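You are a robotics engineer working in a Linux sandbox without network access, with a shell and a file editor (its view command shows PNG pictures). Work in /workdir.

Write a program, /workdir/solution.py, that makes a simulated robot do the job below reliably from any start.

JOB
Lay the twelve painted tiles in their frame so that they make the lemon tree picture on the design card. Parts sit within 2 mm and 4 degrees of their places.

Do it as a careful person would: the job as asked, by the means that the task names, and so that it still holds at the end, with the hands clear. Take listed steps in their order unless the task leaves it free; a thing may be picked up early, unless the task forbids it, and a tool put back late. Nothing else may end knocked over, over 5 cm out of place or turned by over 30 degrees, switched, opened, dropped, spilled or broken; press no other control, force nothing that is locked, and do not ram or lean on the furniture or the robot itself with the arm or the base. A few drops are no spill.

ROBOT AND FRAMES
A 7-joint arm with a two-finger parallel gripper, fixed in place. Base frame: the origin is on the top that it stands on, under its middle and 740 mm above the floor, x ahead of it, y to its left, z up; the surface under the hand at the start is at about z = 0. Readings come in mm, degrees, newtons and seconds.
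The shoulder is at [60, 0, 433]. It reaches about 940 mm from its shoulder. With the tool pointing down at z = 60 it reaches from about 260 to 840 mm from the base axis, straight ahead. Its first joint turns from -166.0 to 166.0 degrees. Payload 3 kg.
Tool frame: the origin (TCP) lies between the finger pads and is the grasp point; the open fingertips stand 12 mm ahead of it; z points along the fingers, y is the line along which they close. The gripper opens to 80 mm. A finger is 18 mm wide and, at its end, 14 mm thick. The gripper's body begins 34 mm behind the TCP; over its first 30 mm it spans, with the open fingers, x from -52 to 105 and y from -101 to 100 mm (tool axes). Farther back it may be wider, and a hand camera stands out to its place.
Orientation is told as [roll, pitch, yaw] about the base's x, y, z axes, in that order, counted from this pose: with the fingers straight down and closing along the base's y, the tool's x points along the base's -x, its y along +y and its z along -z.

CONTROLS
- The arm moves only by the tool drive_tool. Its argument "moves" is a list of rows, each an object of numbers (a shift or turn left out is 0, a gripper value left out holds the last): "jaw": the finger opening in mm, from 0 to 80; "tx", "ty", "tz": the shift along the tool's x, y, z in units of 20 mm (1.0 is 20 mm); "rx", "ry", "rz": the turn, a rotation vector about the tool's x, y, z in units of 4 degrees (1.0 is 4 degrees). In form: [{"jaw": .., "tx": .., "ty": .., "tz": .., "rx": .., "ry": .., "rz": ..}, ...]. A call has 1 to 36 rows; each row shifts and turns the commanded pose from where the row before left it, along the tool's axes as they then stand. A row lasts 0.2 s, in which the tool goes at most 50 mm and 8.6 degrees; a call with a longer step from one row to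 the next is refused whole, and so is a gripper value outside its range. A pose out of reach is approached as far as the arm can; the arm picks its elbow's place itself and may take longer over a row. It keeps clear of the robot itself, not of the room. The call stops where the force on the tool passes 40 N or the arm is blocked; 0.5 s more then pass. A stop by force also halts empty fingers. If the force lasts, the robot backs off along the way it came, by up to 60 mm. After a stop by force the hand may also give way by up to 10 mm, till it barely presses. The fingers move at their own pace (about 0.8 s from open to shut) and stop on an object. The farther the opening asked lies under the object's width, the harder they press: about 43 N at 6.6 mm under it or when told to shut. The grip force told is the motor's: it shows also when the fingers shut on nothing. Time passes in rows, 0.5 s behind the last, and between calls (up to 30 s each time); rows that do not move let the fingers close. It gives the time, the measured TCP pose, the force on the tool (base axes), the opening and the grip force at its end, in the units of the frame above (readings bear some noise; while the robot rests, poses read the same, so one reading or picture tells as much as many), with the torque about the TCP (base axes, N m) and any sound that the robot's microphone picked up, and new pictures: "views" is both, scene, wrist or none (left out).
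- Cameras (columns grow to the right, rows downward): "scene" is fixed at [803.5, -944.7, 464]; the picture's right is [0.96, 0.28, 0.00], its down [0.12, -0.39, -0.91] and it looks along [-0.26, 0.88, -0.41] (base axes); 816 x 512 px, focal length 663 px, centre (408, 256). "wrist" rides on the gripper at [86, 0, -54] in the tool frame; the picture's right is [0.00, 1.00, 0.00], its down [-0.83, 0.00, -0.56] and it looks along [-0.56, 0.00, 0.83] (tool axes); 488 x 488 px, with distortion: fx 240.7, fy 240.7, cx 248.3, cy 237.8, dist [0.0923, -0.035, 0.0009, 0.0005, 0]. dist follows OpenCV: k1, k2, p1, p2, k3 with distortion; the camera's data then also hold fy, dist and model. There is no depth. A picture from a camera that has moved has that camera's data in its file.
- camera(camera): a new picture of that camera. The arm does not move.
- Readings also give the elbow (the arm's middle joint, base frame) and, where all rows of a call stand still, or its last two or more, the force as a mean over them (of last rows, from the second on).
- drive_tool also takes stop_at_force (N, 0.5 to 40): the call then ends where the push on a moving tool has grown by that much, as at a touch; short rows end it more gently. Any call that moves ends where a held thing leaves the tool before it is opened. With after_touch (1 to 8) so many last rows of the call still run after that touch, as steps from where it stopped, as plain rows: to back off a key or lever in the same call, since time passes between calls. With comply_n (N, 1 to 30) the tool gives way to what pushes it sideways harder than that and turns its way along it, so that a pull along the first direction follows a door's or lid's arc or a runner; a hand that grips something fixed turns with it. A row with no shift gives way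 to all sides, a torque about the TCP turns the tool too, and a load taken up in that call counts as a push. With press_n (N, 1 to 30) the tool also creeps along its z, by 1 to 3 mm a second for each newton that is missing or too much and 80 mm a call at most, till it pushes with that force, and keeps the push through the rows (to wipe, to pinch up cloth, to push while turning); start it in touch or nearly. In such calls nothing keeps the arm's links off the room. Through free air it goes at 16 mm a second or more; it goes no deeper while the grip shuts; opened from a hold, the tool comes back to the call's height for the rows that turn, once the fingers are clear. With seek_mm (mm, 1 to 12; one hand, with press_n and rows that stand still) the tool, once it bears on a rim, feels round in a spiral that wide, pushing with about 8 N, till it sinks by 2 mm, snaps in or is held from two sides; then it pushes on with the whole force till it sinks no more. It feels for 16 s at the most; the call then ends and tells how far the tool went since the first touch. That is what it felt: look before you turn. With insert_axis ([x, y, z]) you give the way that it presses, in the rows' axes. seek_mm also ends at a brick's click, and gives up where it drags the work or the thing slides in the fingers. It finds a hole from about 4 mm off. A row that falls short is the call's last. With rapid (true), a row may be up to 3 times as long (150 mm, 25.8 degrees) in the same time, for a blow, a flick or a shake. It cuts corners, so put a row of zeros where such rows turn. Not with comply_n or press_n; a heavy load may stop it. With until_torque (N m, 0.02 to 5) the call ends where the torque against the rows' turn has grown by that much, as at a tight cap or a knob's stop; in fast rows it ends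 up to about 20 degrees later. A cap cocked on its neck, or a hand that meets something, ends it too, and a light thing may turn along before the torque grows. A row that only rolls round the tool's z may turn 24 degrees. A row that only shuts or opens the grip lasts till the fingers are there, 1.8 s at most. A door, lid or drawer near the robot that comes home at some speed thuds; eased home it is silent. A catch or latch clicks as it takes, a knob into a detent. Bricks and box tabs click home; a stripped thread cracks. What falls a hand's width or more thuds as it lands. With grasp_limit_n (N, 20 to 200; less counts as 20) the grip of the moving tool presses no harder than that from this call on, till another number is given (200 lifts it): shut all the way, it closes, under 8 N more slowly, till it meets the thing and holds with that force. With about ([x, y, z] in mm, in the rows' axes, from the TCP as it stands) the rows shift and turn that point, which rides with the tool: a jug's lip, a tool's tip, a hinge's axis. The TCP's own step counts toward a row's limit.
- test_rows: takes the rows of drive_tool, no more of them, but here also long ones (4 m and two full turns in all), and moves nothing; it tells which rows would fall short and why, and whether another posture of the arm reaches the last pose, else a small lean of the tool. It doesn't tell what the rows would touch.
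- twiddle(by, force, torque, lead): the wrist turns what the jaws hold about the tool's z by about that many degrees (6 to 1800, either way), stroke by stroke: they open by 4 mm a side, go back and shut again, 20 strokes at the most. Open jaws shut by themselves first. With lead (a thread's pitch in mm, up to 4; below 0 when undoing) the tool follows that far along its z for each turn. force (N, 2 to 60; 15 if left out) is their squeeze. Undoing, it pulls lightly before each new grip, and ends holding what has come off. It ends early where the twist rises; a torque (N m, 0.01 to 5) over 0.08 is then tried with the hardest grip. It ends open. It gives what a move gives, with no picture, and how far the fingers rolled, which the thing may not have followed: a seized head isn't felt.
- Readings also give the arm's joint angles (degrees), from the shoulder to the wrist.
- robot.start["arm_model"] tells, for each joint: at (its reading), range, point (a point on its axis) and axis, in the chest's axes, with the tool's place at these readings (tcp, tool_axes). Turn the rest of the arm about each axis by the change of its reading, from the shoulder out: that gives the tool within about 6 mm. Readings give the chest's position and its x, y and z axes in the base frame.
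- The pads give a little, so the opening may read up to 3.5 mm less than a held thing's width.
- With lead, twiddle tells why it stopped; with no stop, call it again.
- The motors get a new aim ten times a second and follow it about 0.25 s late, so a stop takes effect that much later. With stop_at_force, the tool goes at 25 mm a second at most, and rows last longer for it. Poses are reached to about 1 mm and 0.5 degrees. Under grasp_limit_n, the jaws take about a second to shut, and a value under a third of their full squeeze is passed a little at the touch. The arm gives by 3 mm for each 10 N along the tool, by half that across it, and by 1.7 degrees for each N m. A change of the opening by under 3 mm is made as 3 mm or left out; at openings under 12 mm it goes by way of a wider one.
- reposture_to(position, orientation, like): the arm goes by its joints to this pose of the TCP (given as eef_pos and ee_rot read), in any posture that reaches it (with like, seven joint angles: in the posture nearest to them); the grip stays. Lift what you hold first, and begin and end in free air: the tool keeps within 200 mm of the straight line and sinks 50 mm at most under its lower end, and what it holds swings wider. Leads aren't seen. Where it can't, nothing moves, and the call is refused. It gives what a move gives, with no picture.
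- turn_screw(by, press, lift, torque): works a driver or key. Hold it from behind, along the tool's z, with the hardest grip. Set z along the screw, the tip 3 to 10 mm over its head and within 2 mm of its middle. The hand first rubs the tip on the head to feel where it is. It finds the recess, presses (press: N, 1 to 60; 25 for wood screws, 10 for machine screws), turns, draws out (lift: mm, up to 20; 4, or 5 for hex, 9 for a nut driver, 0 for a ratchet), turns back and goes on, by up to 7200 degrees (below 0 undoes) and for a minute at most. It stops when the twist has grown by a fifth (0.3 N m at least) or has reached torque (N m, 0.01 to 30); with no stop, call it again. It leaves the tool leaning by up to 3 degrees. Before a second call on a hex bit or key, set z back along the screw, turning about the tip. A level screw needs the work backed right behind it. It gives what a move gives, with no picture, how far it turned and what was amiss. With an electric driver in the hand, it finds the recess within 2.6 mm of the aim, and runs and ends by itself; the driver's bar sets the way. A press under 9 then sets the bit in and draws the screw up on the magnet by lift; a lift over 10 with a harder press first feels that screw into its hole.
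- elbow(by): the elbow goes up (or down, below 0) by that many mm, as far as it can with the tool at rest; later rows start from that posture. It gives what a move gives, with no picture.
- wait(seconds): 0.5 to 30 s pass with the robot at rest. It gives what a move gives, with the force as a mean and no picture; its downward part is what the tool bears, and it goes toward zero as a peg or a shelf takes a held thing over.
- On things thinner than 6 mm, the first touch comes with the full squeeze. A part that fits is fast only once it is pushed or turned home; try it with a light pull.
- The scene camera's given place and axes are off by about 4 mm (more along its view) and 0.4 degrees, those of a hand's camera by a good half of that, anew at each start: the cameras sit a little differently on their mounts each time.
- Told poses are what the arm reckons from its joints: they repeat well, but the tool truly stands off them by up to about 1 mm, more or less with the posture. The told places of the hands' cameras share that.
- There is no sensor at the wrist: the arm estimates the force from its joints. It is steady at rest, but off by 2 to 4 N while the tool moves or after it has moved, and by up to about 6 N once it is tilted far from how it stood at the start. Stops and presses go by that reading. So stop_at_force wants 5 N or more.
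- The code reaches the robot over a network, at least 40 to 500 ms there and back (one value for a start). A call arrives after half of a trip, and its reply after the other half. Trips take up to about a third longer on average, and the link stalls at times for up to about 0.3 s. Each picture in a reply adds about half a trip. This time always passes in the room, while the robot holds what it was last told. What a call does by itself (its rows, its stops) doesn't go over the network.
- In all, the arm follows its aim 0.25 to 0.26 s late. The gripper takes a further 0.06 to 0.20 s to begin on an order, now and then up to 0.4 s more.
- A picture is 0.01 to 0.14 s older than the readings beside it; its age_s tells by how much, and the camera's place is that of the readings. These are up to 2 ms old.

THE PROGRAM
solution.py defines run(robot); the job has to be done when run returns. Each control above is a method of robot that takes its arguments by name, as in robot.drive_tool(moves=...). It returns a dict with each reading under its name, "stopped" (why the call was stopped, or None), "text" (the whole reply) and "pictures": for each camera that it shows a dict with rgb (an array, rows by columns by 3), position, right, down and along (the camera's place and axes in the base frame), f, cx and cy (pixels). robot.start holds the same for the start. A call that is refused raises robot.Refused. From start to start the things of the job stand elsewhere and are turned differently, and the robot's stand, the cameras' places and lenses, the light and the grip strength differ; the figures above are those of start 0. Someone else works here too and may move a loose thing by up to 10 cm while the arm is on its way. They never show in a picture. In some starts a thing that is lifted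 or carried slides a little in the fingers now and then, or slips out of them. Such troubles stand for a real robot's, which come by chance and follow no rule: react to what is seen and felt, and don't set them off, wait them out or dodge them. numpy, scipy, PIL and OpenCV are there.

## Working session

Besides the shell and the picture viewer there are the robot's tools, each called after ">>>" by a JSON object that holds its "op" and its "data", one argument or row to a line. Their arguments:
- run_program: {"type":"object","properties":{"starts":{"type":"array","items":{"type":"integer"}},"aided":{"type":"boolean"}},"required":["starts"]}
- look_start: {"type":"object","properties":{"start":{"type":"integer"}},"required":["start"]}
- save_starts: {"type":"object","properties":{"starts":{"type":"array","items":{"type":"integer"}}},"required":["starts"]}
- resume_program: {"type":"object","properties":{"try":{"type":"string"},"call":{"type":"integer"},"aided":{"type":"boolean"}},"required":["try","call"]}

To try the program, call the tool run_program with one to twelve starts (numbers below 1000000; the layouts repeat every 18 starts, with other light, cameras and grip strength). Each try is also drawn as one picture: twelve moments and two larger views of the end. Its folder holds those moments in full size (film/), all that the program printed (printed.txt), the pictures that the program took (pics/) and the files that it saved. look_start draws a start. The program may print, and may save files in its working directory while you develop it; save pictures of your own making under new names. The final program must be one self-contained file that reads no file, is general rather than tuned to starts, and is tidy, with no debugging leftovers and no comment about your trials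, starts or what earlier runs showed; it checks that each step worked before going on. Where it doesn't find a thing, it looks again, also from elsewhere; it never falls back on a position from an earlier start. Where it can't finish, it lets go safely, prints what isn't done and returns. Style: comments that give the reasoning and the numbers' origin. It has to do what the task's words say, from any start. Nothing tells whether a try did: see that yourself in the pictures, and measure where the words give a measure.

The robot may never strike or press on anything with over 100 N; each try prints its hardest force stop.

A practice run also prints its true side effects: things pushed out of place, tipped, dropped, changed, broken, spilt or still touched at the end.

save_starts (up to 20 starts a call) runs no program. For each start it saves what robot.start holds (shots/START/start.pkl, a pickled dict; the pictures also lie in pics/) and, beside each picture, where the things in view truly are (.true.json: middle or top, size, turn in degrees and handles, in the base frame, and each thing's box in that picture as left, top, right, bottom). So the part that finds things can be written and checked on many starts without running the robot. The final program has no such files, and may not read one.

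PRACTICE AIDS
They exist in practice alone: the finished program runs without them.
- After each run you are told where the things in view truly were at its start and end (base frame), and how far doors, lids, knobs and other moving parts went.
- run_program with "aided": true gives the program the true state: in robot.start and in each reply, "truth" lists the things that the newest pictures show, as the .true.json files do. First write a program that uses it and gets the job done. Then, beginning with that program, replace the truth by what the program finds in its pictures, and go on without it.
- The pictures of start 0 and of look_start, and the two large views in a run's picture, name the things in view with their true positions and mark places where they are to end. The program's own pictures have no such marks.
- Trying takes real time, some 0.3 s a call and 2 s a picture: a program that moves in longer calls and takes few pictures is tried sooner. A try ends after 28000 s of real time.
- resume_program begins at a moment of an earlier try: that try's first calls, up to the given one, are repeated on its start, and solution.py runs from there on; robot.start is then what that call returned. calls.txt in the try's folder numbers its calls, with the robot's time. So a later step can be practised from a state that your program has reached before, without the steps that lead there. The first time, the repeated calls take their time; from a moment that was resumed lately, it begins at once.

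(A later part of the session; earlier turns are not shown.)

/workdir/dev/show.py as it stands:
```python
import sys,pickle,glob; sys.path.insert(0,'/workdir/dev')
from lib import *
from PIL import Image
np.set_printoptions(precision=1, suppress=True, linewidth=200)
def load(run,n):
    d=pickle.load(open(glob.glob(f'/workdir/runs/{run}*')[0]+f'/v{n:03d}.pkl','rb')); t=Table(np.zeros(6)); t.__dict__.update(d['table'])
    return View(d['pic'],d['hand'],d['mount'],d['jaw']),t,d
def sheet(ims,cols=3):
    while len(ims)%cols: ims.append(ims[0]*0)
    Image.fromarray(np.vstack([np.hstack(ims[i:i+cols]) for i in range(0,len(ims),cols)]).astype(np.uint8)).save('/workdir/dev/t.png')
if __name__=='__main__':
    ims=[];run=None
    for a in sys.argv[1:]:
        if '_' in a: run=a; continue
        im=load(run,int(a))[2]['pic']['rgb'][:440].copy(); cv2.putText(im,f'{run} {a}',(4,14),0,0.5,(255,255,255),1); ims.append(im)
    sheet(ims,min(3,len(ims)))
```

>>> {"op": "run_program", "data": {
  "starts": [41,42,43,44,45,46,47,48,49]
}}

```text
start 41: the program ran to its end; ended at 551 s after 330 calls; force stops 3, the hardest at 40 N; side effects: none; picture: runs/034_start41/film.png
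truly, at the start (base frame, mm): tile frame middle [527.0, -98.0, 10.0], turned -48.0 degrees; painted tile middle [778.0, -378.0, 6.0], turned -178.0 degrees; painted tile middle [291.0, -197.0, 6.0], turned -104.0 degrees; painted tile middle [803.0, -215.0, 6.0], turned 105.0 degrees; painted tile middle [309.0, 268.0, 6.0], turned 38.0 degrees; painted tile middle [621.0, -496.0, 6.0], turned -46.0 degrees; painted tile middle [691.0, -245.0, 6.0], turned 164.0 degrees; painted tile middle [376.0, 18.0, 6.0], turned 48.0 degrees; painted tile middle [465.0, 204.0, 6.0], turned -46.0 degrees; painted tile middle [580.0, -368.0, 7.0], turned -90.0 degrees; painted tile middle [411.0, 144.0, 7.0], turned -150.0 degrees; painted tile middle [438.0, -315.0, 7.0], turned 127.0 degrees; painted tile middle [267.0, 2.0, 7.0], turned -44.0 degrees; design card middle [705.0, 104.0, 133.0], turned -52.0 degrees
truly, at the end (base frame, mm): tile frame middle [526.0, -97.0, 10.0], turned -48.0 degrees; painted tile middle [512.0, 6.0, 18.0], turned -48.0 degrees; painted tile middle [550.0, -37.0, 18.0], turned -48.0 degrees; painted tile middle [589.0, -80.0, 18.0], turned -48.0 degrees; painted tile middle [628.0, -124.0, 18.0], turned -48.0 degrees; painted tile middle [469.0, -32.0, 18.0], turned -48.0 degrees; painted tile middle [507.0, -76.0, 18.0], turned -48.0 degrees; painted tile middle [546.0, -119.0, 18.0], turned -48.0 degrees; painted tile middle [584.0, -162.0, 18.0], turned -49.0 degrees; painted tile middle [425.0, -71.0, 19.0], turned -48.0 degrees; painted tile middle [463.0, -114.0, 19.0], turned -48.0 degrees; painted tile middle [502.0, -157.0, 19.0], turned -48.0 degrees; painted tile middle [541.0, -201.0, 19.0], turned -49.0 degrees; design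 card middle [705.0, 104.0, 133.0], turned -52.0 degrees
Done: all twelve tiles lie in the frame as on the card.

start 42: the program ran to its end; ended at 687 s after 418 calls; force stops 0; side effects: none; picture: runs/034_start42/film.png
truly, at the start (base frame, mm): tile frame middle [467.0, -73.0, 10.0], turned 51.0 degrees; painted tile middle [601.0, -203.0, 6.0], turned 99.0 degrees; painted tile middle [190.0, -17.0, 6.0], turned -30.0 degrees; painted tile middle [765.0, -126.0, 6.0], turned 114.0 degrees; painted tile middle [284.0, 257.0, 6.0], turned 36.0 degrees; painted tile middle [621.0, -476.0, 6.0], turned -98.0 degrees; painted tile middle [408.0, -439.0, 6.0], turned 29.0 degrees; painted tile middle [271.0, -165.0, 6.0], turned 11.0 degrees; painted tile middle [359.0, 176.0, 6.0], turned 47.0 degrees; painted tile middle [334.0, -269.0, 7.0], turned 175.0 degrees; painted tile middle [373.0, 72.0, 7.0], turned 25.0 degrees; painted tile middle [604.0, -324.0, 7.0], turned -41.0 degrees; painted tile middle [279.0, 132.0, 7.0], turned -75.0 degrees
truly, at the end (base frame, mm): tile frame middle [467.0, -73.0, 10.0], turned 51.0 degrees; painted tile middle [567.0, -42.0, 18.0], turned -129.0 degrees; painted tile middle [530.0, -87.0, 18.0], turned -130.0 degrees; painted tile middle [493.0, -132.0, 18.0], turned -129.0 degrees; painted tile middle [457.0, -176.0, 18.0], turned -129.0 degrees; painted tile middle [522.0, -5.0, 18.0], turned -129.0 degrees; painted tile middle [485.0, -51.0, 18.0], turned -129.0 degrees; painted tile middle [448.0, -95.0, 18.0], turned -130.0 degrees; painted tile middle [411.0, -140.0, 18.0], turned -129.0 degrees; painted tile middle [477.0, 31.0, 19.0], turned -129.0 degrees; painted tile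 middle [440.0, -13.0, 19.0], turned -129.0 degrees; painted tile middle [403.0, -58.0, 19.0], turned -129.0 degrees; painted tile middle [366.0, -103.0, 19.0], turned -130.0 degrees; design card middle [640.0, 160.0, 133.0], turned -48.0 degrees
Looking again: the fingers did not come down on tile 6.
Done: all twelve tiles lie in the frame as on the card.

start 43: the program ran to its end; ended at 737 s after 392 calls; force stops 1, the hardest at 40 N; side effects: none; picture: runs/034_start43/film.png
truly, at the start (base frame, mm): tile frame middle [303.0, -298.0, 10.0], turned -121.0 degrees; painted tile middle [542.0, -133.0, 6.0], turned -52.0 degrees; painted tile middle [116.0, -164.0, 6.0], turned -69.0 degrees; painted tile middle [749.0, -318.0, 6.0], turned -97.0 degrees; painted tile middle [224.0, 208.0, 6.0], turned -16.0 degrees; painted tile middle [754.0, -165.0, 6.0], turned 40.0 degrees; painted tile middle [377.0, -535.0, 6.0], turned -20.0 degrees; painted tile middle [340.0, -2.0, 6.0], turned -143.0 degrees; painted tile middle [407.0, 185.0, 6.0], turned -14.0 degrees; painted tile middle [681.0, -438.0, 7.0], turned -126.0 degrees; painted tile middle [273.0, 122.0, 7.0], turned 64.0 degrees; painted tile middle [628.0, -256.0, 7.0], turned 10.0 degrees; painted tile middle [436.0, -30.0, 7.0], turned 147.0 degrees
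truly, at the end (base frame, mm): tile frame middle [303.0, -298.0, 10.0], turned -121.0 degrees; painted tile middle [398.0, -254.0, 18.0], turned -121.0 degrees; painted tile middle [368.0, -303.0, 18.0], turned -121.0 degrees; painted tile middle [338.0, -353.0, 18.0], turned -121.0 degrees; painted tile middle [308.0, -403.0, 18.0], turned -121.0 degrees; painted tile middle [806.0, -111.0, 6.0], turned 41.0 degrees; painted tile middle [319.0, -273.0, 18.0], turned -121.0 degrees; painted tile middle [288.0, -323.0, 18.0], turned -121.0 degrees; painted tile middle [259.0, -373.0, 18.0], turned -121.0 degrees; painted tile middle [299.0, -194.0, 19.0], turned -122.0 degrees; painted tile middle [269.0, -243.0, 19.0], turned -121.0 degrees; painted tile middle [239.0, -292.0, 19.0], turned -121.0 degrees; painted tile middle [208.0, -342.0, 19.0], turned -121.0 degrees
Looking again: the fingers did not come down on tile 5.
Not done: tiles [5] (counted row by row) are not in their places.

start 44: the program ran to its end; ended at 682 s after 387 calls; force stops 2, the hardest at 45 N; side effects: none; picture: runs/034_start44/film.png
truly, at the start (base frame, mm): tile frame middle [360.0, 297.0, 10.0], turned -12.0 degrees; painted tile middle [420.0, 70.0, 6.0], turned -98.0 degrees; painted tile middle [188.0, 106.0, 6.0], turned 87.0 degrees; painted tile middle [561.0, 136.0, 6.0], turned 93.0 degrees; painted tile middle [147.0, 262.0, 6.0], turned -175.0 degrees; painted tile middle [704.0, 393.0, 6.0], turned -134.0 degrees; painted tile middle [682.0, 291.0, 6.0], turned 107.0 degrees; painted tile middle [-28.0, 380.0, 6.0], turned -27.0 degrees; painted tile middle [674.0, 204.0, 7.0], turned -115.0 degrees; painted tile middle [147.0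, 377.0, 7.0], turned -68.0 degrees; painted tile middle [586.0, 368.0, 7.0], turned -86.0 degrees; painted tile middle [51.0, 264.0, 7.0], turned 19.0 degrees; design card middle [331.0, 557.0, 133.0], turned 3.0 degrees
truly, at the end (base frame, mm): tile frame middle [360.0, 297.0, 10.0], turned -12.0 degrees; painted tile middle [288.0, 372.0, 18.0], turned -13.0 degrees; painted tile middle [344.0, 360.0, 18.0], turned -12.0 degrees; painted tile middle [401.0, 347.0, 18.0], turned -13.0 degrees; painted tile middle [458.0, 334.0, 18.0], turned -12.0 degrees; painted tile middle [276.0, 316.0, 18.0], turned -13.0 degrees; painted tile middle [332.0, 303.0, 18.0], turned -12.0 degrees; painted tile middle [389.0, 290.0, 18.0], turned -12.0 degrees; painted tile middle [445.0, 278.0, 18.0], turned -12.0 degrees; painted tile middle [263.0, 259.0, 19.0], turned -12.0 degrees; painted tile middle [320.0, 246.0, 19.0], turned -13.0 degrees; painted tile middle [376.0, 234.0, 19.0], turned -12.0 degrees; painted tile middle [433.0, 221.0, 19.0], turned -12.0 degrees; design card middle [331.0, 557.0, 133.0], turned 3.0 degrees
Done: all twelve tiles lie in the frame as on the card.

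start 45: the program ran to its end; ended at 598 s after 382 calls; force stops 1, the hardest at 40 N; side effects: none; picture: runs/034_start45/film.png
truly, at the start (base frame, mm): tile frame middle [288.0, -364.0, 10.0], turned -85.0 degrees; painted tile middle [241.0, -652.0, 6.0], turned 31.0 degrees; painted tile middle [177.0, -79.0, 6.0], turned -77.0 degrees; painted tile middle [119.0, -716.0, 6.0], turned 89.0 degrees; painted tile middle [80.0, -201.0, 6.0], turned -77.0 degrees; painted tile middle [105.0, -324.0, 6.0], turned -177.0 degrees; painted tile middle [330.0, -698.0, 6.0], turned 154.0 degrees; painted tile middle [181.0, -160.0, 6.0], turned -16.0 degrees; painted tile middle [364.0, -170.0, 6.0], turned 86.0 degrees; painted tile middle [94.0, -629.0, 7.0], turned 165.0 degrees; painted tile middle [522.0, -152.0, 7.0], turned -99.0 degrees; painted tile middle [464.0, -700.0, 7.0], turned -41.0 degrees; painted tile middle [372.0, -88.0, 7.0], turned -94.0 degrees
truly, at the end (base frame, mm): tile frame middle [288.0, -364.0, 10.0], turned -85.0 degrees; painted tile middle [339.0, -273.0, 18.0], turned -85.0 degrees; painted tile middle [344.0, -330.0, 18.0], turned -85.0 degrees; painted tile middle [349.0, -388.0, 18.0], turned -86.0 degrees; painted tile middle [354.0, -446.0, 18.0], turned -85.0 degrees; painted tile middle [281.0, -277.0, 18.0], turned -86.0 degrees; painted tile middle [286.0, -335.0, 18.0], turned -85.0 degrees; painted tile middle [291.0, -393.0, 18.0], turned -85.0 degrees; painted tile middle [295.0, -451.0, 18.0], turned -86.0 degrees; painted tile middle [224.0, -282.0, 19.0], turned -85.0 degrees; painted tile middle [228.0, -340.0, 19.0], turned -85.0 degrees; painted tile middle [233.0, -398.0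, 19.0], turned -85.0 degrees; painted tile middle [238.0, -456.0, 19.0], turned -85.0 degrees; design card middle [542.0, -429.0, 133.0], turned -91.0 degrees
Looking again: a move was stopped.
Looking again: a move was stopped.
Done: all twelve tiles lie in the frame as on the card.

start 46: the program ran to its end; ended at 1366 s after 650 calls; force stops 3, the hardest at 60 N; side effects: none; picture: runs/034_start46/film.png
truly, at the start (base frame, mm): tile frame middle [537.0, -155.0, 10.0], turned -45.0 degrees; painted tile middle [829.0, -225.0, 6.0], turned 42.0 degrees; painted tile middle [265.0, 6.0, 6.0], turned -21.0 degrees; painted tile middle [733.0, -468.0, 6.0], turned 51.0 degrees; painted tile middle [374.0, -243.0, 6.0], turned 128.0 degrees; painted tile middle [722.0, -248.0, 6.0], turned -162.0 degrees; painted tile middle [433.0, -365.0, 6.0], turned 155.0 degrees; painted tile middle [316.0, -80.0, 6.0], turned -153.0 degrees; painted tile middle [320.0, 124.0, 6.0], turned 49.0 degrees; painted tile middle [666.0, -405.0, 7.0], turned 147.0 degrees; painted tile middle [474.0, 69.0, 7.0], turned 18.0 degrees; painted tile middle [763.0, -341.0, 7.0], turned -100.0 degrees; painted tile middle [398.0, -13.0, 7.0], turned -59.0 degrees; design card middle [723.0, 38.0, 133.0], turned -47.0 degrees
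truly, at the end (base frame, mm): tile frame middle [537.0, -155.0, 10.0], turned -45.0 degrees; painted tile middle [517.0, -53.0, 18.0], turned -45.0 degrees; painted tile middle [558.0, -93.0, 18.0], turned -45.0 degrees; painted tile middle [678.0, -96.0, 6.0], turned -137.0 degrees; painted tile middle [640.0, -176.0, 18.0], turned -45.0 degrees; painted tile middle [475.0, -94.0, 18.0], turned -45.0 degrees; painted tile middle [517.0, -135.0, 18.0], turned -45.0 degrees; painted tile middle [558.0, -176.0, 18.0], turned -45.0 degrees; painted tile middle [599.0, -217.0, 18.0], turned -45.0 degrees; painted tile middle [435.0, -135.0, 19.0], turned -45.0 degrees; painted tile middle [477.0, -176.0, 19.0], turned -45.0 degrees; painted tile middle [517.0, -217.0, 19.0], turned -45.0 degrees; painted tile middle [558.0, -258.0, 19.0], turned -45.0 degrees; design card middle [724.0, 39.0, 133.0], turned -47.0 degrees
Looking again: a tile that lies on its face is not where it was.
Looking again: a tile that lies on its face is not where it was.
Looking again: a tile that lies on its face is not where it was.
Looking again: a tile that lies on its face is not where it was.
Looking again: a tile that lies on its face is not where it was.
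Looking again: a tile that lies on its face is not where it was.
Not done: tiles [3] (counted row by row) are not in their places.

start 47: the program ran to its end; ended at 852 s after 545 calls; force stops 1, the hardest at 40 N; side effects: none; picture: runs/034_start47/film.png
truly, at the start (base frame, mm): tile frame middle [220.0, -440.0, 10.0], turned -90.0 degrees; painted tile middle [284.0, -639.0, 6.0], turned -12.0 degrees; painted tile middle [102.0, -243.0, 6.0], turned -73.0 degrees; painted tile middle [338.0, -737.0, 6.0], turned -19.0 degrees; painted tile middle [195.0, -225.0, 6.0], turned 19.0 degrees; painted tile middle [63.0, -619.0, 6.0], turned 67.0 degrees; painted tile middle [253.0, -783.0, 6.0], turned -170.0 degrees; painted tile middle [15.0, -340.0, 6.0], turned -61.0 degrees; painted tile middle [424.0, -162.0, 6.0], turned -120.0 degrees; painted tile middle [170.0, -667.0, 7.0], turned 164.0 degrees; painted tile middle [250.0, -2.0, 7.0], turned 86.0 degrees; painted tile middle [88.0, -760.0, 7.0], turned -138.0 degrees; painted tile middle [369.0, -336.0, 7.0], turned 6.0 degrees
truly, at the end (base frame, mm): tile frame middle [220.0, -440.0, 10.0], turned -90.0 degrees; painted tile middle [278.0, -354.0, 18.0], turned -90.0 degrees; painted tile middle [278.0, -411.0, 18.0], turned -90.0 degrees; painted tile middle [278.0, -469.0, 18.0], turned -90.0 degrees; painted tile middle [277.0, -527.0, 18.0], turned -90.0 degrees; painted tile middle [220.0, -353.0, 18.0], turned -90.0 degrees; painted tile middle [220.0, -411.0, 18.0], turned -90.0 degrees; painted tile middle [219.0, -469.0, 18.0], turned -90.0 degrees; painted tile middle [220.0, -527.0, 18.0], turned -90.0 degrees; painted tile middle [162.0,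 -353.0, 19.0], turned -91.0 degrees; painted tile middle [162.0, -411.0, 19.0], turned -90.0 degrees; painted tile middle [162.0, -469.0, 19.0], turned -90.0 degrees; painted tile middle [162.0, -528.0, 19.0], turned -90.0 degrees; design card middle [511.0, -458.0, 133.0], turned -90.0 degrees
Looking again: a move was stopped.
Looking again: a move was stopped.
Looking again: the grip on tile 10 failed.
Done: all twelve tiles lie in the frame as on the card.

start 48: the program ran to its end; ended at 622 s after 381 calls; force stops 0; side effects: none; picture: runs/034_start48/film.png
truly, at the start (base frame, mm): tile frame middle [473.0, -1.0, 10.0], turned 45.0 degrees; painted tile middle [470.0, 225.0, 6.0], turned -42.0 degrees; painted tile middle [280.0, -255.0, 6.0], turned 55.0 degrees; painted tile middle [583.0, 364.0, 6.0], turned 174.0 degrees; painted tile middle [576.0, -218.0, 6.0], turned -21.0 degrees; painted tile middle [681.0, 73.0, 6.0], turned -134.0 degrees; painted tile middle [724.0, 171.0, 6.0], turned -57.0 degrees; painted tile middle [271.0, -100.0, 6.0], turned -152.0 degrees; painted tile middle [209.0, -197.0, 6.0], turned -174.0 degrees; painted tile middle [766.0, 326.0, 7.0], turned 51.0 degrees; painted tile middle [261.0, 28.0, 7.0], turned -29.0 degrees; painted tile middle [605.0, 167.0, 7.0], turned -41.0 degrees; painted tile middle [368.0, -226.0, 7.0], turned 62.0 degrees; design card middle [269.0, 276.0, 133.0], turned 45.0 degrees
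truly, at the end (base frame, mm): tile frame middle [473.0, -1.0, 10.0], turned 45.0 degrees; painted tile middle [371.0, -21.0, 18.0], turned 45.0 degrees; painted tile middle [412.0, 20.0, 18.0], turned 45.0 degrees; painted tile middle [453.0, 60.0, 18.0], turned 45.0 degrees; painted tile middle [495.0, 101.0, 18.0], turned 45.0 degrees; painted tile middle [412.0, -62.0, 18.0], turned 45.0 degrees; painted tile middle [452.0, -21.0, 18.0], turned 45.0 degrees; painted tile middle [494.0, 19.0, 18.0], turned 45.0 degrees; painted tile middle [535.0, 60.0, 18.0], turned 45.0 degrees; painted tile middle [452.0, -103.0, 19.0], turned 45.0 degrees; painted tile middle [494.0, -63.0, 19.0], turned 45.0 degrees; painted tile middle [535.0, -22.0, 19.0], turned 45.0 degrees; painted tile middle [576.0, 19.0, 19.0], turned 45.0 degrees; design card middle [269.0, 276.0, 133.0], turned 45.0 degrees
Looking again: tile 11 did not come up.
Looking again: a move was stopped.
Done: all twelve tiles lie in the frame as on the card.

start 49: the program ran to its end; ended at 642 s after 381 calls; force stops 2, the hardest at 50 N; side effects: none; picture: runs/034_start49/film.png
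truly, at the start (base frame, mm): tile frame middle [435.0, 220.0, 10.0], turned 69.0 degrees; painted tile middle [822.0, 213.0, 6.0], turned -13.0 degrees; painted tile middle [57.0, 268.0, 6.0], turned 176.0 degrees; painted tile middle [774.0, 355.0, 6.0], turned -45.0 degrees; painted tile middle [232.0, 309.0, 6.0], turned 134.0 degrees; painted tile middle [635.0, 108.0, 6.0], turned -140.0 degrees; painted tile middle [735.0, 90.0, 6.0], turned 52.0 degrees; painted tile middle [206.0, 107.0, 6.0], turned -178.0 degrees; painted tile middle [191.0, 564.0, 6.0], turned 145.0 degrees; painted tile middle [675.0, 244.0, 7.0], turned -32.0 degrees; painted tile middle [224.0, 471.0, 7.0], turned 170.0 degrees; painted tile middle [630.0, 369.0, 7.0], turned -180.0 degrees; painted tile middle [136.0, 311.0, 7.0], turned 96.0 degrees
truly, at the end (base frame, mm): tile frame middle [435.0, 220.0, 10.0], turned 69.0 degrees; painted tile middle [350.0, 160.0, 18.0], turned 69.0 degrees; painted tile middle [371.0, 215.0, 18.0], turned 69.0 degrees; painted tile middle [392.0, 269.0, 18.0], turned 69.0 degrees; painted tile middle [413.0, 322.0, 18.0], turned 69.0 degrees; painted tile middle [404.0, 139.0, 18.0], turned 69.0 degrees; painted tile middle [425.0, 193.0, 18.0], turned 69.0 degrees; painted tile middle [445.0, 247.0, 18.0], turned 69.0 degrees; painted tile middle [466.0, 301.0, 18.0], turned 69.0 degrees; painted tile middle [457.0, 118.0, 19.0], turned 69.0 degrees; painted tile middle [478.0, 172.0, 19.0], turned 68.0 degrees; painted tile middle [500.0, 226.0, 19.0], turned 69.0 degrees; painted tile middle [521.0, 280.0, 19.0], turned 69.0 degrees
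Looking again: tile 6 did not come up.
Looking again: a move was stopped.
Done: all twelve tiles lie in the frame as on the card.
```

```bash
cd /workdir && grep -n "" runs/034_start43/log.txt | sed -n '/did not come down/,$p' | cut -c1-170 | head -5; n=$(grep -n "did not come down" runs/034_start43/log.txt | cut -d: -f1); sed -n "$((n-6)),\$p" runs/034_start43/log.txt | cut -c1-170 | grep -v "turn_one\|find_frame" | tail -70
```

```text
193:Looking again: the fingers did not come down on tile 5.
194:    [569s] look 54 at [ 794.5 -212.5  299.    -0.1   -0.1  120.2] q [ -37   54   35   64  -29   71 -124]
195:  [569s] find_frame [] True [ 305.1 -295.3   18.    -0.    -0.  -121.5]
196:  [569s] search_tiles [] None []
197:  [569s] search_tiles [] None [4]
  [542s] feel [] True ('put_in', 'off', array([ 0.2, -0.5,  6.1,  0.1,  0.1,  0.1]), 'held', array([ 0.5,  0.7, -8.2,  0. ,  0. , -0.4]))
    [546s] look 53 at [ 268.6 -242.2   81.6    0.1    0.1 -120.9] q [-54  27  11 162  32 -10  46]
  [546s] locate [9] [ 269.3 -243.8   25.1   -0.9   -0.6 -121.7] ('SEAT', array([ 0.4,  0.1,  0.4, -1. , -0.9, -0.4]))
  [563s] feel [] False ('slide', 'off', array([ 0.5,  0. ,  0.8,  0.1,  0. , -0. ]), 'held', None)
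Looking again: the fingers did not come down on tile 5.
    [569s] look 54 at [ 794.5 -212.5  299.    -0.1   -0.1  120.2] q [ -37   54   35   64  -29   71 -124]
  [569s] search_tiles [] None []
  [569s] search_tiles [] None [4]
  [581s] unwind [] None [ -22.  -13.    6.  142.    2.   50. -137.]
  [586s] unwind [] None [-16. -13.  -1. 142.   0.  51. -45.]
    [590s] look 55 at [ 245.4 -274.3  298.6    0.1   -0.1  -45.2] q [-46 -26 -11 167  -8  39  -5]
  [590s] search_tiles [] None [4]
    [598s] look 56 at [ 749.5 -128.7  297.3    0.1   -0.2   75. ] q [-17  35   8  89  -5  57 -83]
  [598s] search_tiles [] None []
  [612s] feel [] True ('slide', 'off', array([-0.2, -0.7,  6.3,  0.3,  0.2,  0.2]), 'held', None)
  [616s] wipe [] None (array([48.3, 12.9,  0. ]), array([286. , 227.4,  72. ,   0.3,   0.2,  50.5]), [0.3, -0.6, -0.2])
    [620s] look 57 at [273.2 223.9  66.3  -0.1   0.   73.1] q [ 50  30  -5 163 -11 -14 -17]
  [620s] locate [3] [269.2 222.   13.2  -0.6  -1.2 343.2] 
  [624s] feel [] False ('take', 'off', array([ 0.3,  0.3, -0.2, -0.1,  0. , -0.1]), 'held', None)
  [628s] take [3] True (53.0, array([ 0. ,  0. ,  8.3,  0. ,  0. , 90. ]))
    [635s] look 58 at [ 349.3 -428.4   64.7   -0.1    0.   -31.5] q [-67  40   8 127 -22  14  -9]
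  [640s] feel [] True ('put_in', 'off', array([-0. , -0.5,  6. ,  0.1,  0. , -0. ]), 'held', array([  0.6,   0.7,  -8.2,   0. ,   0. , 270. ]))
    [644s] look 59 at [ 307.8 -402.    81.3   -0.1    0.   -31.5] q [-70  33   7 137 -22  10 -10]
  [644s] locate [3] [ 308.6 -401.9   25.    -0.6   -0.  -121.5] ('SEAT', array([ 0.6,  0. ,  0.5, -0.5,  0. ,  0. ]))
  [661s] feel [] True ('slide', 'off', array([-0.5, -1.4,  5.3, -0. , -0.2,  0.1]), 'held', None)
  [669s] wipe [] None (array([173.2, 100. ,   0. ]), array([293.2, -63.6,  79.2, -28. ,  36.7, -76.3]), [-1.2, 1.0, -0.2])
  [674s] unwind [] None [-18. -12.   3. 141.   1.  51.  60.]
  [680s] unwind [] None [-12. -13.  -3. 142.  -1.  51. -44.]
  [689s] feel [] True ('slide', 'off', array([-0.6, -0.2,  6. ,  0.4,  0.3,  0.4]), 'held', None)
  [695s] wipe [] None (array([80.,  0.,  0.]), array([370.7, -79.1,  74.2,  -0.3,  15.3, -14.9]), [0.9, 0.8, -1.0])
    [698s] look 60 at [367.  -66.9  65.7   0.   -0.3  20.2] q [ -9  30  -7 162 -16 -13 -19]
  [698s] locate [1] [368.4 -65.1  12.9  -0.7   0.2 290.8] 
  [703s] feel [] False ('take', 'off', array([ 0.6, -0.5, -0.1,  0.2,  0.1, -0.1]), 'held', None)
  [706s] take [1] True (53.0, array([ 0. ,  0. ,  8.3,  0. ,  0. , 90. ]))
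    [710s] look 61 at [ 412.4 -328.7   66.5    0.     0.   -31.3] q [-45  36   1 135  -5   9  -8]
  [716s] feel [] True ('put_in', 'off', array([ 0.5,  0.1,  6.2, -0.1,  0. , -0. ]), 'held', array([  1.3,   0.9,  -7.9,   0. ,   0. , 269.6]))
    [720s] look 62 at [ 367.2 -301.3   81.6    0.    -0.1  -30.8] q [-46  30   1 145  -6   4  -9]
  [720s] locate [1] [ 369.1 -302.5   24.7   -0.6   -0.7 -121.6] ('SEAT', array([ 0.2,  0.2, -0.1, -0.7, -0.7, -0.3]))
    [737s] look 63 at [ 264.6 -256.2  298.     0.    -0.2  -45. ] q [-51 -26   0 168   0  38  -6]
  [737s] search_tiles [] None []
Not done: tiles [5] (counted row by row) are not in their places.
```

View /workdir/runs/034_start43/film.png

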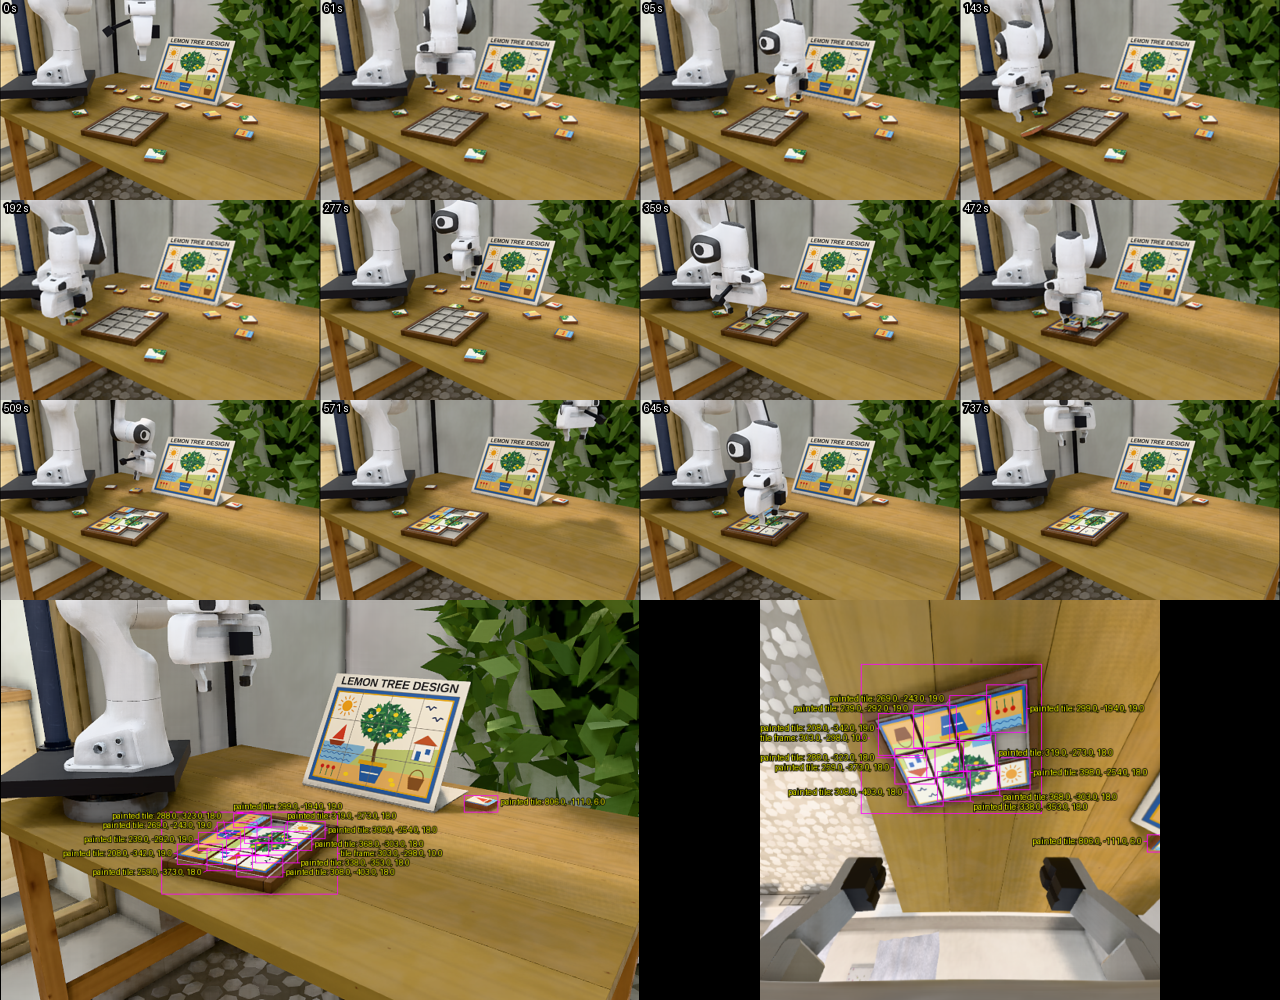

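```bash
cd /workdir && ls dev; grep -v "turn_one\|find_frame\|search_tiles" runs/034_start46/log.txt | cut -c1-165 | awk '/DROPPED 2/ && !f {f=1} f' | head -90
```

```text
base.py
cards.pkl
e1.py
e2.py
ed.py
faces.pkl
geo.py
lay.py
lg.sh
lib.py
lib_old.py
meas.py
mount0.npy
ov0.png
ov1.png
ov2.png
overview.py
probe1.py
sheet.py
show.py
state21.txt
t.png
t2.png
t_a.py
t_col.py
t_conf.py
t_dbg.py
t_dbg2.py
t_f.py
t_g.py
t_h.py
t_hc.py
t_i.out
t_i.py
t_i_old.out
t_j.py
t_k.py
t_l.py
t_learn.py
t_m.py
t_match.py
t_match2.py
t_meas.py
t_out.py
t_out2.py
t_out3.py
t_ov.py
t_plan.py
t_rot.py
t_scene.py
t_tile.py
t_wr.py
tri.py
walls.pkl
wind.py
  DROPPED 2 [67.8 97.6  0.   0.   0.  91.6]
Looking again: test drop.
    [607s] look 50 at [ 665.6 -125.4  146.9    0.     0.2   44.8] q [-17  37   5 111  -6  32 -52]
  [607s] locate [2] None 
  [607s] inspect [2] None (11, {})
    [616s] look 51 at [ 615.1 -175.8  298.4    0.     0.2   44.8] q [-24  15   6 119  -3  46 -61]
    [629s] look 52 at [ 420.5 -309.6  298.2   -0.2    0.1  104.9] q [ -40   -1    0  141    0   39 -146]
    [638s] look 53 at [584.6 -39.1 378.   -9.9  -1.8  75.3] q [-23  -5  19 135   2  39 -81]
    [644s] look 54 at [622.7 -85.1 374.9  -9.1  -3.9  60.5] q [-26   3  17 127  -1  41 -68]
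    [650s] look 55 at [570.   51.2 297.8  -0.2   0.3  75. ] q [-17   6  23 134  -4  41 -66]
    [658s] look 56 at [863.4 -95.2 293.4  -9.8   0.9  89.7] q [-17  54  18  60 -16  58 -90]
    [665s] look 57 at [687.9 -84.5 146.5  -0.1   0.3  75.4] q [-21  40  14 107 -16  35 -73]
  [665s] locate [-1] [678.6 -95.   10.8   1.6  -1.8 -46.8] 
  [665s] inspect [-1] None (11, {})
    [670s] look 58 at [ 671.5 -101.3   62.     0.1   -0.3   43.3] q [-16  49   6 106  -9  26 -47]
  [670s] locate [-1] None 
Looking again: a tile that lies on its face is not where it was.
    [675s] look 59 at [ 632.  -140.9  298.4   -0.1    0.2   44.9] q [-23  16  10 118  -4  46 -56]
    [686s] look 60 at [ 435.2 -281.1  299.1    0.    -0.1   90. ] q [ -39   -2    2  142    0   39 -127]
    [694s] look 61 at [585.1 -39.1 377.2  -9.7  -1.8  75. ] q [-23  -4  19 135   2  40 -81]
    [700s] look 62 at [555.3  48.2 297.7   0.1   0.1  90. ] q [-18   3  23 137  -2  40 -83]
    [709s] look 63 at [ 506.9 -437.2  297.4    0.2    0.1  -30.1] q [-43  22  -2 109   1  49 -15]
    [719s] look 64 at [890.4 -66.8 297.2  -8.8  18.1 148.6] q [ -22   56   28   64  -31   46 -141]
    [725s] look 65 at [ 779.8 -159.1  297.9   -0.1    0.   104.9] q [ -30   44   25   76  -19   63 -108]
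    [732s] look 66 at [682.7 -83.7 147.   -0.1   0.2  89.9] q [-27  40  20 108 -22  35 -83]
  [732s] locate [-1] [678.9 -97.4  20.    2.3  -8.9 -47.6] ASTRAY
    [737s] look 67 at [678.9 -96.9  79.1  -0.1   0.   42.3] q [-17  48   8 105 -13  28 -43]
  [737s] locate [-1] None ASTRAY
  [737s] inspect [-1] None (11, {-1: array([-29.3,  25.4,  -4.7,   2.3,  -8.9,  -2.6])})
    [742s] look 68 at [679.8 -98.2  65.6   0.3  -0.2  42.8] q [-18  50   8 104 -13  28 -44]
  [742s] locate [-1] None ASTRAY
Looking again: a tile that lies on its face is not where it was.
    [747s] look 69 at [ 639.7 -138.3  298.4    0.    -0.2   44.9] q [-27  18  14 116  -6  46 -55]
    [753s] look 70 at [690.1 -83.4 146.4   0.3   0.1  45.3] q [-18  40  11 106 -12  35 -45]
  [753s] locate [-1] None 
  [753s] inspect [-1] None (11, {})
    [764s] look 71 at [ 462.6 -273.3  298.3    0.1    0.   119.8] q [ -56    1   22  139   -1   40 -153]
  [771s] unwind [] None [ -31.  -12.   -3.  142.   -1.   51. -153.]
  [776s] unwind [] None [-36. -13.   2. 142.   0.  51. -45.]
    [781s] look 72 at [596.8  15.9 298.1  -0.1   0.1  29.6] q [-17   9  19 129  -4  43 -25]
    [787s] look 73 at [684.8 -82.3 146.9   0.   -0.4  45.2] q [-20  40  13 108 -14  34 -44]
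  [787s] locate [-1] None 
  [787s] inspect [-1] None (11, {})
    [793s] look 74 at [ 545.  -394.   299.7   -0.1    0.   -44.8] q [-32  22  -7 109   4  49   4]
    [801s] look 75 at [376.2  18.8 297.1   0.   -0.1  89.9] q [ -3 -28   8 169   6  39 -91]
    [809s] look 76 at [888.9 -65.5 297.2  -8.6  17.9 148.8] q [ -10   52    8   65   -9   43 -150]
    [817s] look 77 at [571.1  51.2 296.7  -0.1   0.   75. ] q [  4   5   2 134   0  41 -69]
    [823s] look 78 at [665.  -55.2 297.8  -0.2  -0.3  45.1] q [ -1  19  -5 114   2  47 -52]
    [829s] look 79 at [ 716.1 -133.3  298.     0.     0.1   29.9] q [ -4  29  -8  98   5  53 -44]
    [838s] look 80 at [599.4 251.9 292.6   9.8  -0.8 -59.9] q [ 34  15  -9 124   4  31  82]
  [845s] unwind [] None [ 24. -13.   1. 142.   0.  51.  84.]
  [851s] unwind [] None [ 26. -13.  -1. 142.  -0.  51. -45.]
    [856s] look 81 at [530.6 -29.8 298.3  -0.1  -0.2  15.4] q [  9  -1 -12 142   0  39 -19]
    [866s] look 82 at [ 214.4 -264.   380.5  -17.4   10.4 -121.6] q [-38 -29 -21 151  -8  77  68]
  [872s] unwind [] None [-44. -13.  -1. 142.  -0.  51.  62.]
  [878s] unwind [] None [-46. -12.   1. 141.   0.  51. -45.]
    [882s] look 83 at [ 482.4 -170.4  297.6    0.1    0.    15.1] q [-34  -4  12 145   1  39 -38]
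    [894s] look 84 at [655.6 -42.7 298.   -0.5  -0.1  30.2] q [-21  18  18 116  -8  46 -29]
    [902s] look 85 at [ 324.6 -264.7  297.9   -0.1   -0.3  134.9] q [ -43  -17   -3  159   -1   38 -179]
  [908s] unwind [] None [ -42.  -13.   -3.  142.   -1.   51. -179.]
  [915s] unwind [] None [-44. -12.  -1. 142.  -0.  51. -45.]
    [920s] look 86 at [555.  -12.8 376.8  -9.7  -2.5  75.2] q [-14 -10  13 141   4  38 -79]
    [926s] look 87 at [538.9  54.6 386.2  -0.3   0.   60. ] q [-12  -9  18 135   3  53 -56]
    [932s] look 88 at [675.2 -78.7 146.2   0.1  -0.3  74.7] q [-20  38  13 110 -14  33 -73]
  [932s] locate [-1] None 
  [932s] inspect [-1] None (11, {})
    [939s] look 89 at [ 437.5 -445.8  300.3   -0.2    0.   -59.9] q [-32  16 -18 119   7  46   6]
    [946s] look 90 at [ 680.3 -119.   298.3   -0.3    0.    14.9] q [-14  23   3 108  -2  49 -24]
    [952s] look 91 at [693.3 -90.6 146.5   0.2   0.1  14.9] q [-11  40   3 105  -3  35 -21]
  [952s] locate [-1] None 
  [952s] inspect [-1] None (11, {})
    [957s] look 92 at [545.2 -24.8 298.5  -0.1  -0.1  45.1] q [-14   1  11 139   0  40 -48]
    [965s] look 93 at [887.7  49.4 388.3 -11.1  16.4 148.2] q [  -9   48   22   61  -20   54 -138]
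    [973s] look 94 at [660.2 -88.  145.8  -0.4   0.2 135. ] q [ -25   37   16  113  -18   32 -131]
  [973s] locate [-1] [681.1 -97.3  22.6  -1.9  -9.4 -45.4] ASTRAY
    [979s] look 95 at [681.8 -97.3  79.8  -0.1   0.   44.7] q [ -8  47  -1 105   1  28 -54]
  [979s] locate [-1] None ASTRAY
  [979s] inspect [-1] None (11, {-1: array([-29.1,  26.8,  -2.1,  -1.9,  -9.4,  -0.6])})
    [983s] look 96 at [681.5 -98.4  67.3   0.    0.1  44.2] q [ -8  49  -1 104   1  27 -54]
  [983s] locate [-1] None ASTRAY
Looking again: a tile that lies on its face is not where it was.
    [988s] look 97 at [ 642.4 -138.1  298.4    0.     0.1   44.8] q [-12  18  -1 116   0  47 -58]
    [1002s] look 98 at [ 450.5 -280.5  298.1    0.1   -0.3  105. ] q [ -30    0   -6  140    0   40 -141]
    [1010s] look 99 at [629.8  -9.2 297.6  -0.1   0.   74.9] q [ -8  14   8 122  -2  44 -74]
    [1015s] look 100 at [681.4 -81.9 146.7   0.    0.   75.4] q [-12  38   5 109  -5  33 -80]
  [1015s] locate [-1] [678.7 -94.9  11.2   3.9  -2.4 -47. ] 
  [1015s] inspect [-1] None (11, {})
    [1020s] look 101 at [ 671.  -102.4   63.     0.     0.1   43.3] q [ -8  48  -2 106   2  26 -54]
  [1020s] locate [-1] None 
Looking again: a tile that lies on its face is not where it was.
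```

```bash
cd /workdir && python3 dev/show.py 034_start46 50 51 57 58 66 67 && grep -n -B2 -A2 "passed its" runs/034_start46/log.txt | cut -c1-190; cat dev/t_i.py; cat dev/t_i.out | tail -30
```

```text
164-  [469s] locate [0] [517.1 -52.9  24.5   0.   -0.8 -45.3] ('SEAT', array([ 0.2,  0.1, -0.2,  0.3, -0.7, -0.2]))
165-  [469s] turn_one [] False 
166:    STOP stopped in row 25: the force on the tool passed its limit at 40 N (the read [274.    6.   26.5   0.1  14.8   1.9] [2.4, -1.4, 2.4]
167-  [481s] feel [] True ('slide', 'off', array([-1. , -0.1,  5.9,  0. , -0.2,  0.2]), 'held', None)
168:    STOP stopped in row 5: the force on the tool passed its limit at 60 N (the readi [274.5   6.1  26.9   0.   14.8   1.9] [2.4, -1.2, 0.3]
169-  [484s] wipe [] None (array([115.,   0.,   0.]), array([273.5,   6.1,  76.4,   0.1,  14.8,   1.9]), [1.7, -1.1, -0.2])
170-  [484s] turn_one [] False 
171-  [494s] feel [] True ('slide', 'off', array([ 1.3, -0.2,  7.6, -0.1, -0.4,  0.2]), 'held', None)
172:    STOP stopped in row 1: the force on the tool passed its limit at 40 N (the readi [273.6   5.9  26.4   0.1  14.8   1.9] [2.2, -1.5, 0.4]
173-  [497s] wipe [] None (array([115.,   0.,   0.]), array([273.5,   5.9,  76.6,   0.1,  14.8,   1.8]), [2.5, -0.8, 1.1])
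174-  [497s] turn_one [] False 
from show import *
import time
for f in sorted(glob.glob('/workdir/runs/0[12][780]_start*/v*.pkl')):
    run,n=f.split('/')[-2],int(f[-7:-4])
    if run<'017': continue
    v,t,d=load(run,n)
    if d['held'] or t.card is None: continue
    if v.hand[2]<120 and run[:3]!='020': continue
    class J: table=t; held=None
    w=Job.seen_past(J,v,-1)
    truth=t.loose.get(-1)
    p=find_back(w,np.r_[v.middle_on_table(),0,0,0],900.0)
    vis=truth is not None and in_sight(w,truth)
    if p is not None or vis: print(run[4:],n,p,round(v.coarseness(truth if p is None else p),1), truth[:3] if p is None else '')
start18 168 [427.1 180.9  11.7  -0.5   0.  -54.6] 0.6 
start18 169 [426.7 180.   11.7  -0.7   0.2 -55. ] 0.6 
start18 170 [426.4 181.1  11.8  -0.9   0.  -55. ] 0.6 
start18 172 [427.2 186.2   3.3   0.3  -1.  -54.6] 1.7 
start18 173 [426.2 182.1   9.9   0.   -1.3 -54.4] 0.9 
start19 19 None 0.5 [ 710.6 -139.9   12.7]
start19 20 None 0.6 [ 537.4 -239.9   12.7]
start19 21 [ 553.8 -255.3   10.     1.1   -0.7  -41.8] 1.5 
start19 22 [ 554.3 -255.9   11.7   -1.3    0.4  -41.3] 0.8 
start19 23 [ 556.4 -257.5   12.    -0.1    1.1  -42.4] 0.5 
start19 24 [ 449.7 -299.2   32.9    4.9    2.1  -67.2] 0.7 
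start19 25 [ 449.8 -300.1   31.7    0.2   -3.8   23.4] 0.5 
start19 26 [ 449.8 -299.7   30.     1.5    0.2  -67.2] 1.4 
start19 27 [ 449.7 -299.9   30.9    4.     0.   -66.5] 0.7 
start19 28 [ 450.  -300.2   31.6    0.    -4.    23.5] 0.5 
start19 29 [ 450.  -300.3   31.7    3.4   -0.   -66.5] 0.5 
start19 31 [ 449.8 -298.7   32.6    2.     0.3  -66.7] 1.5 
start19 32 [ 449.6 -299.8   31.5    0.6   -4.1   23.5] 0.7 
start19 33 [ 450.1 -300.3   31.7    3.9    0.1  -66.4] 0.5 
start19 34 [ 450.  -300.2   31.8    4.6    0.3  -66.5] 0.5 
start19 35 [ 449.9 -299.9   29.5    1.5   -0.6  -67.1] 1.4 
start19 36 [ 449.7 -299.9   31.2    3.9    0.   -66.8] 0.7 
start19 37 [ 449.9 -300.3   31.7    3.7    0.   -66.4] 0.5 
start19 38 [ 450.3 -298.8   31.4    2.7   -1.6  -67.2] 0.5 
start19 47 None 1.3 [ 529.9 -300.1   12.7]
start19 50 None 0.8 [ 529.9 -300.1   12.7]
start19 53 None 1.0 [ 529.9 -300.1   12.7]
start19 56 [ 490.2 -307.5   29.     1.8    3.5  -17.1] 1.1 
start19 59 None 1.0 [ 529.9 -300.1   12.7]
start19 60 [ 529.7 -301.7   12.1   -0.     0.6  -21.8] 0.6 
```

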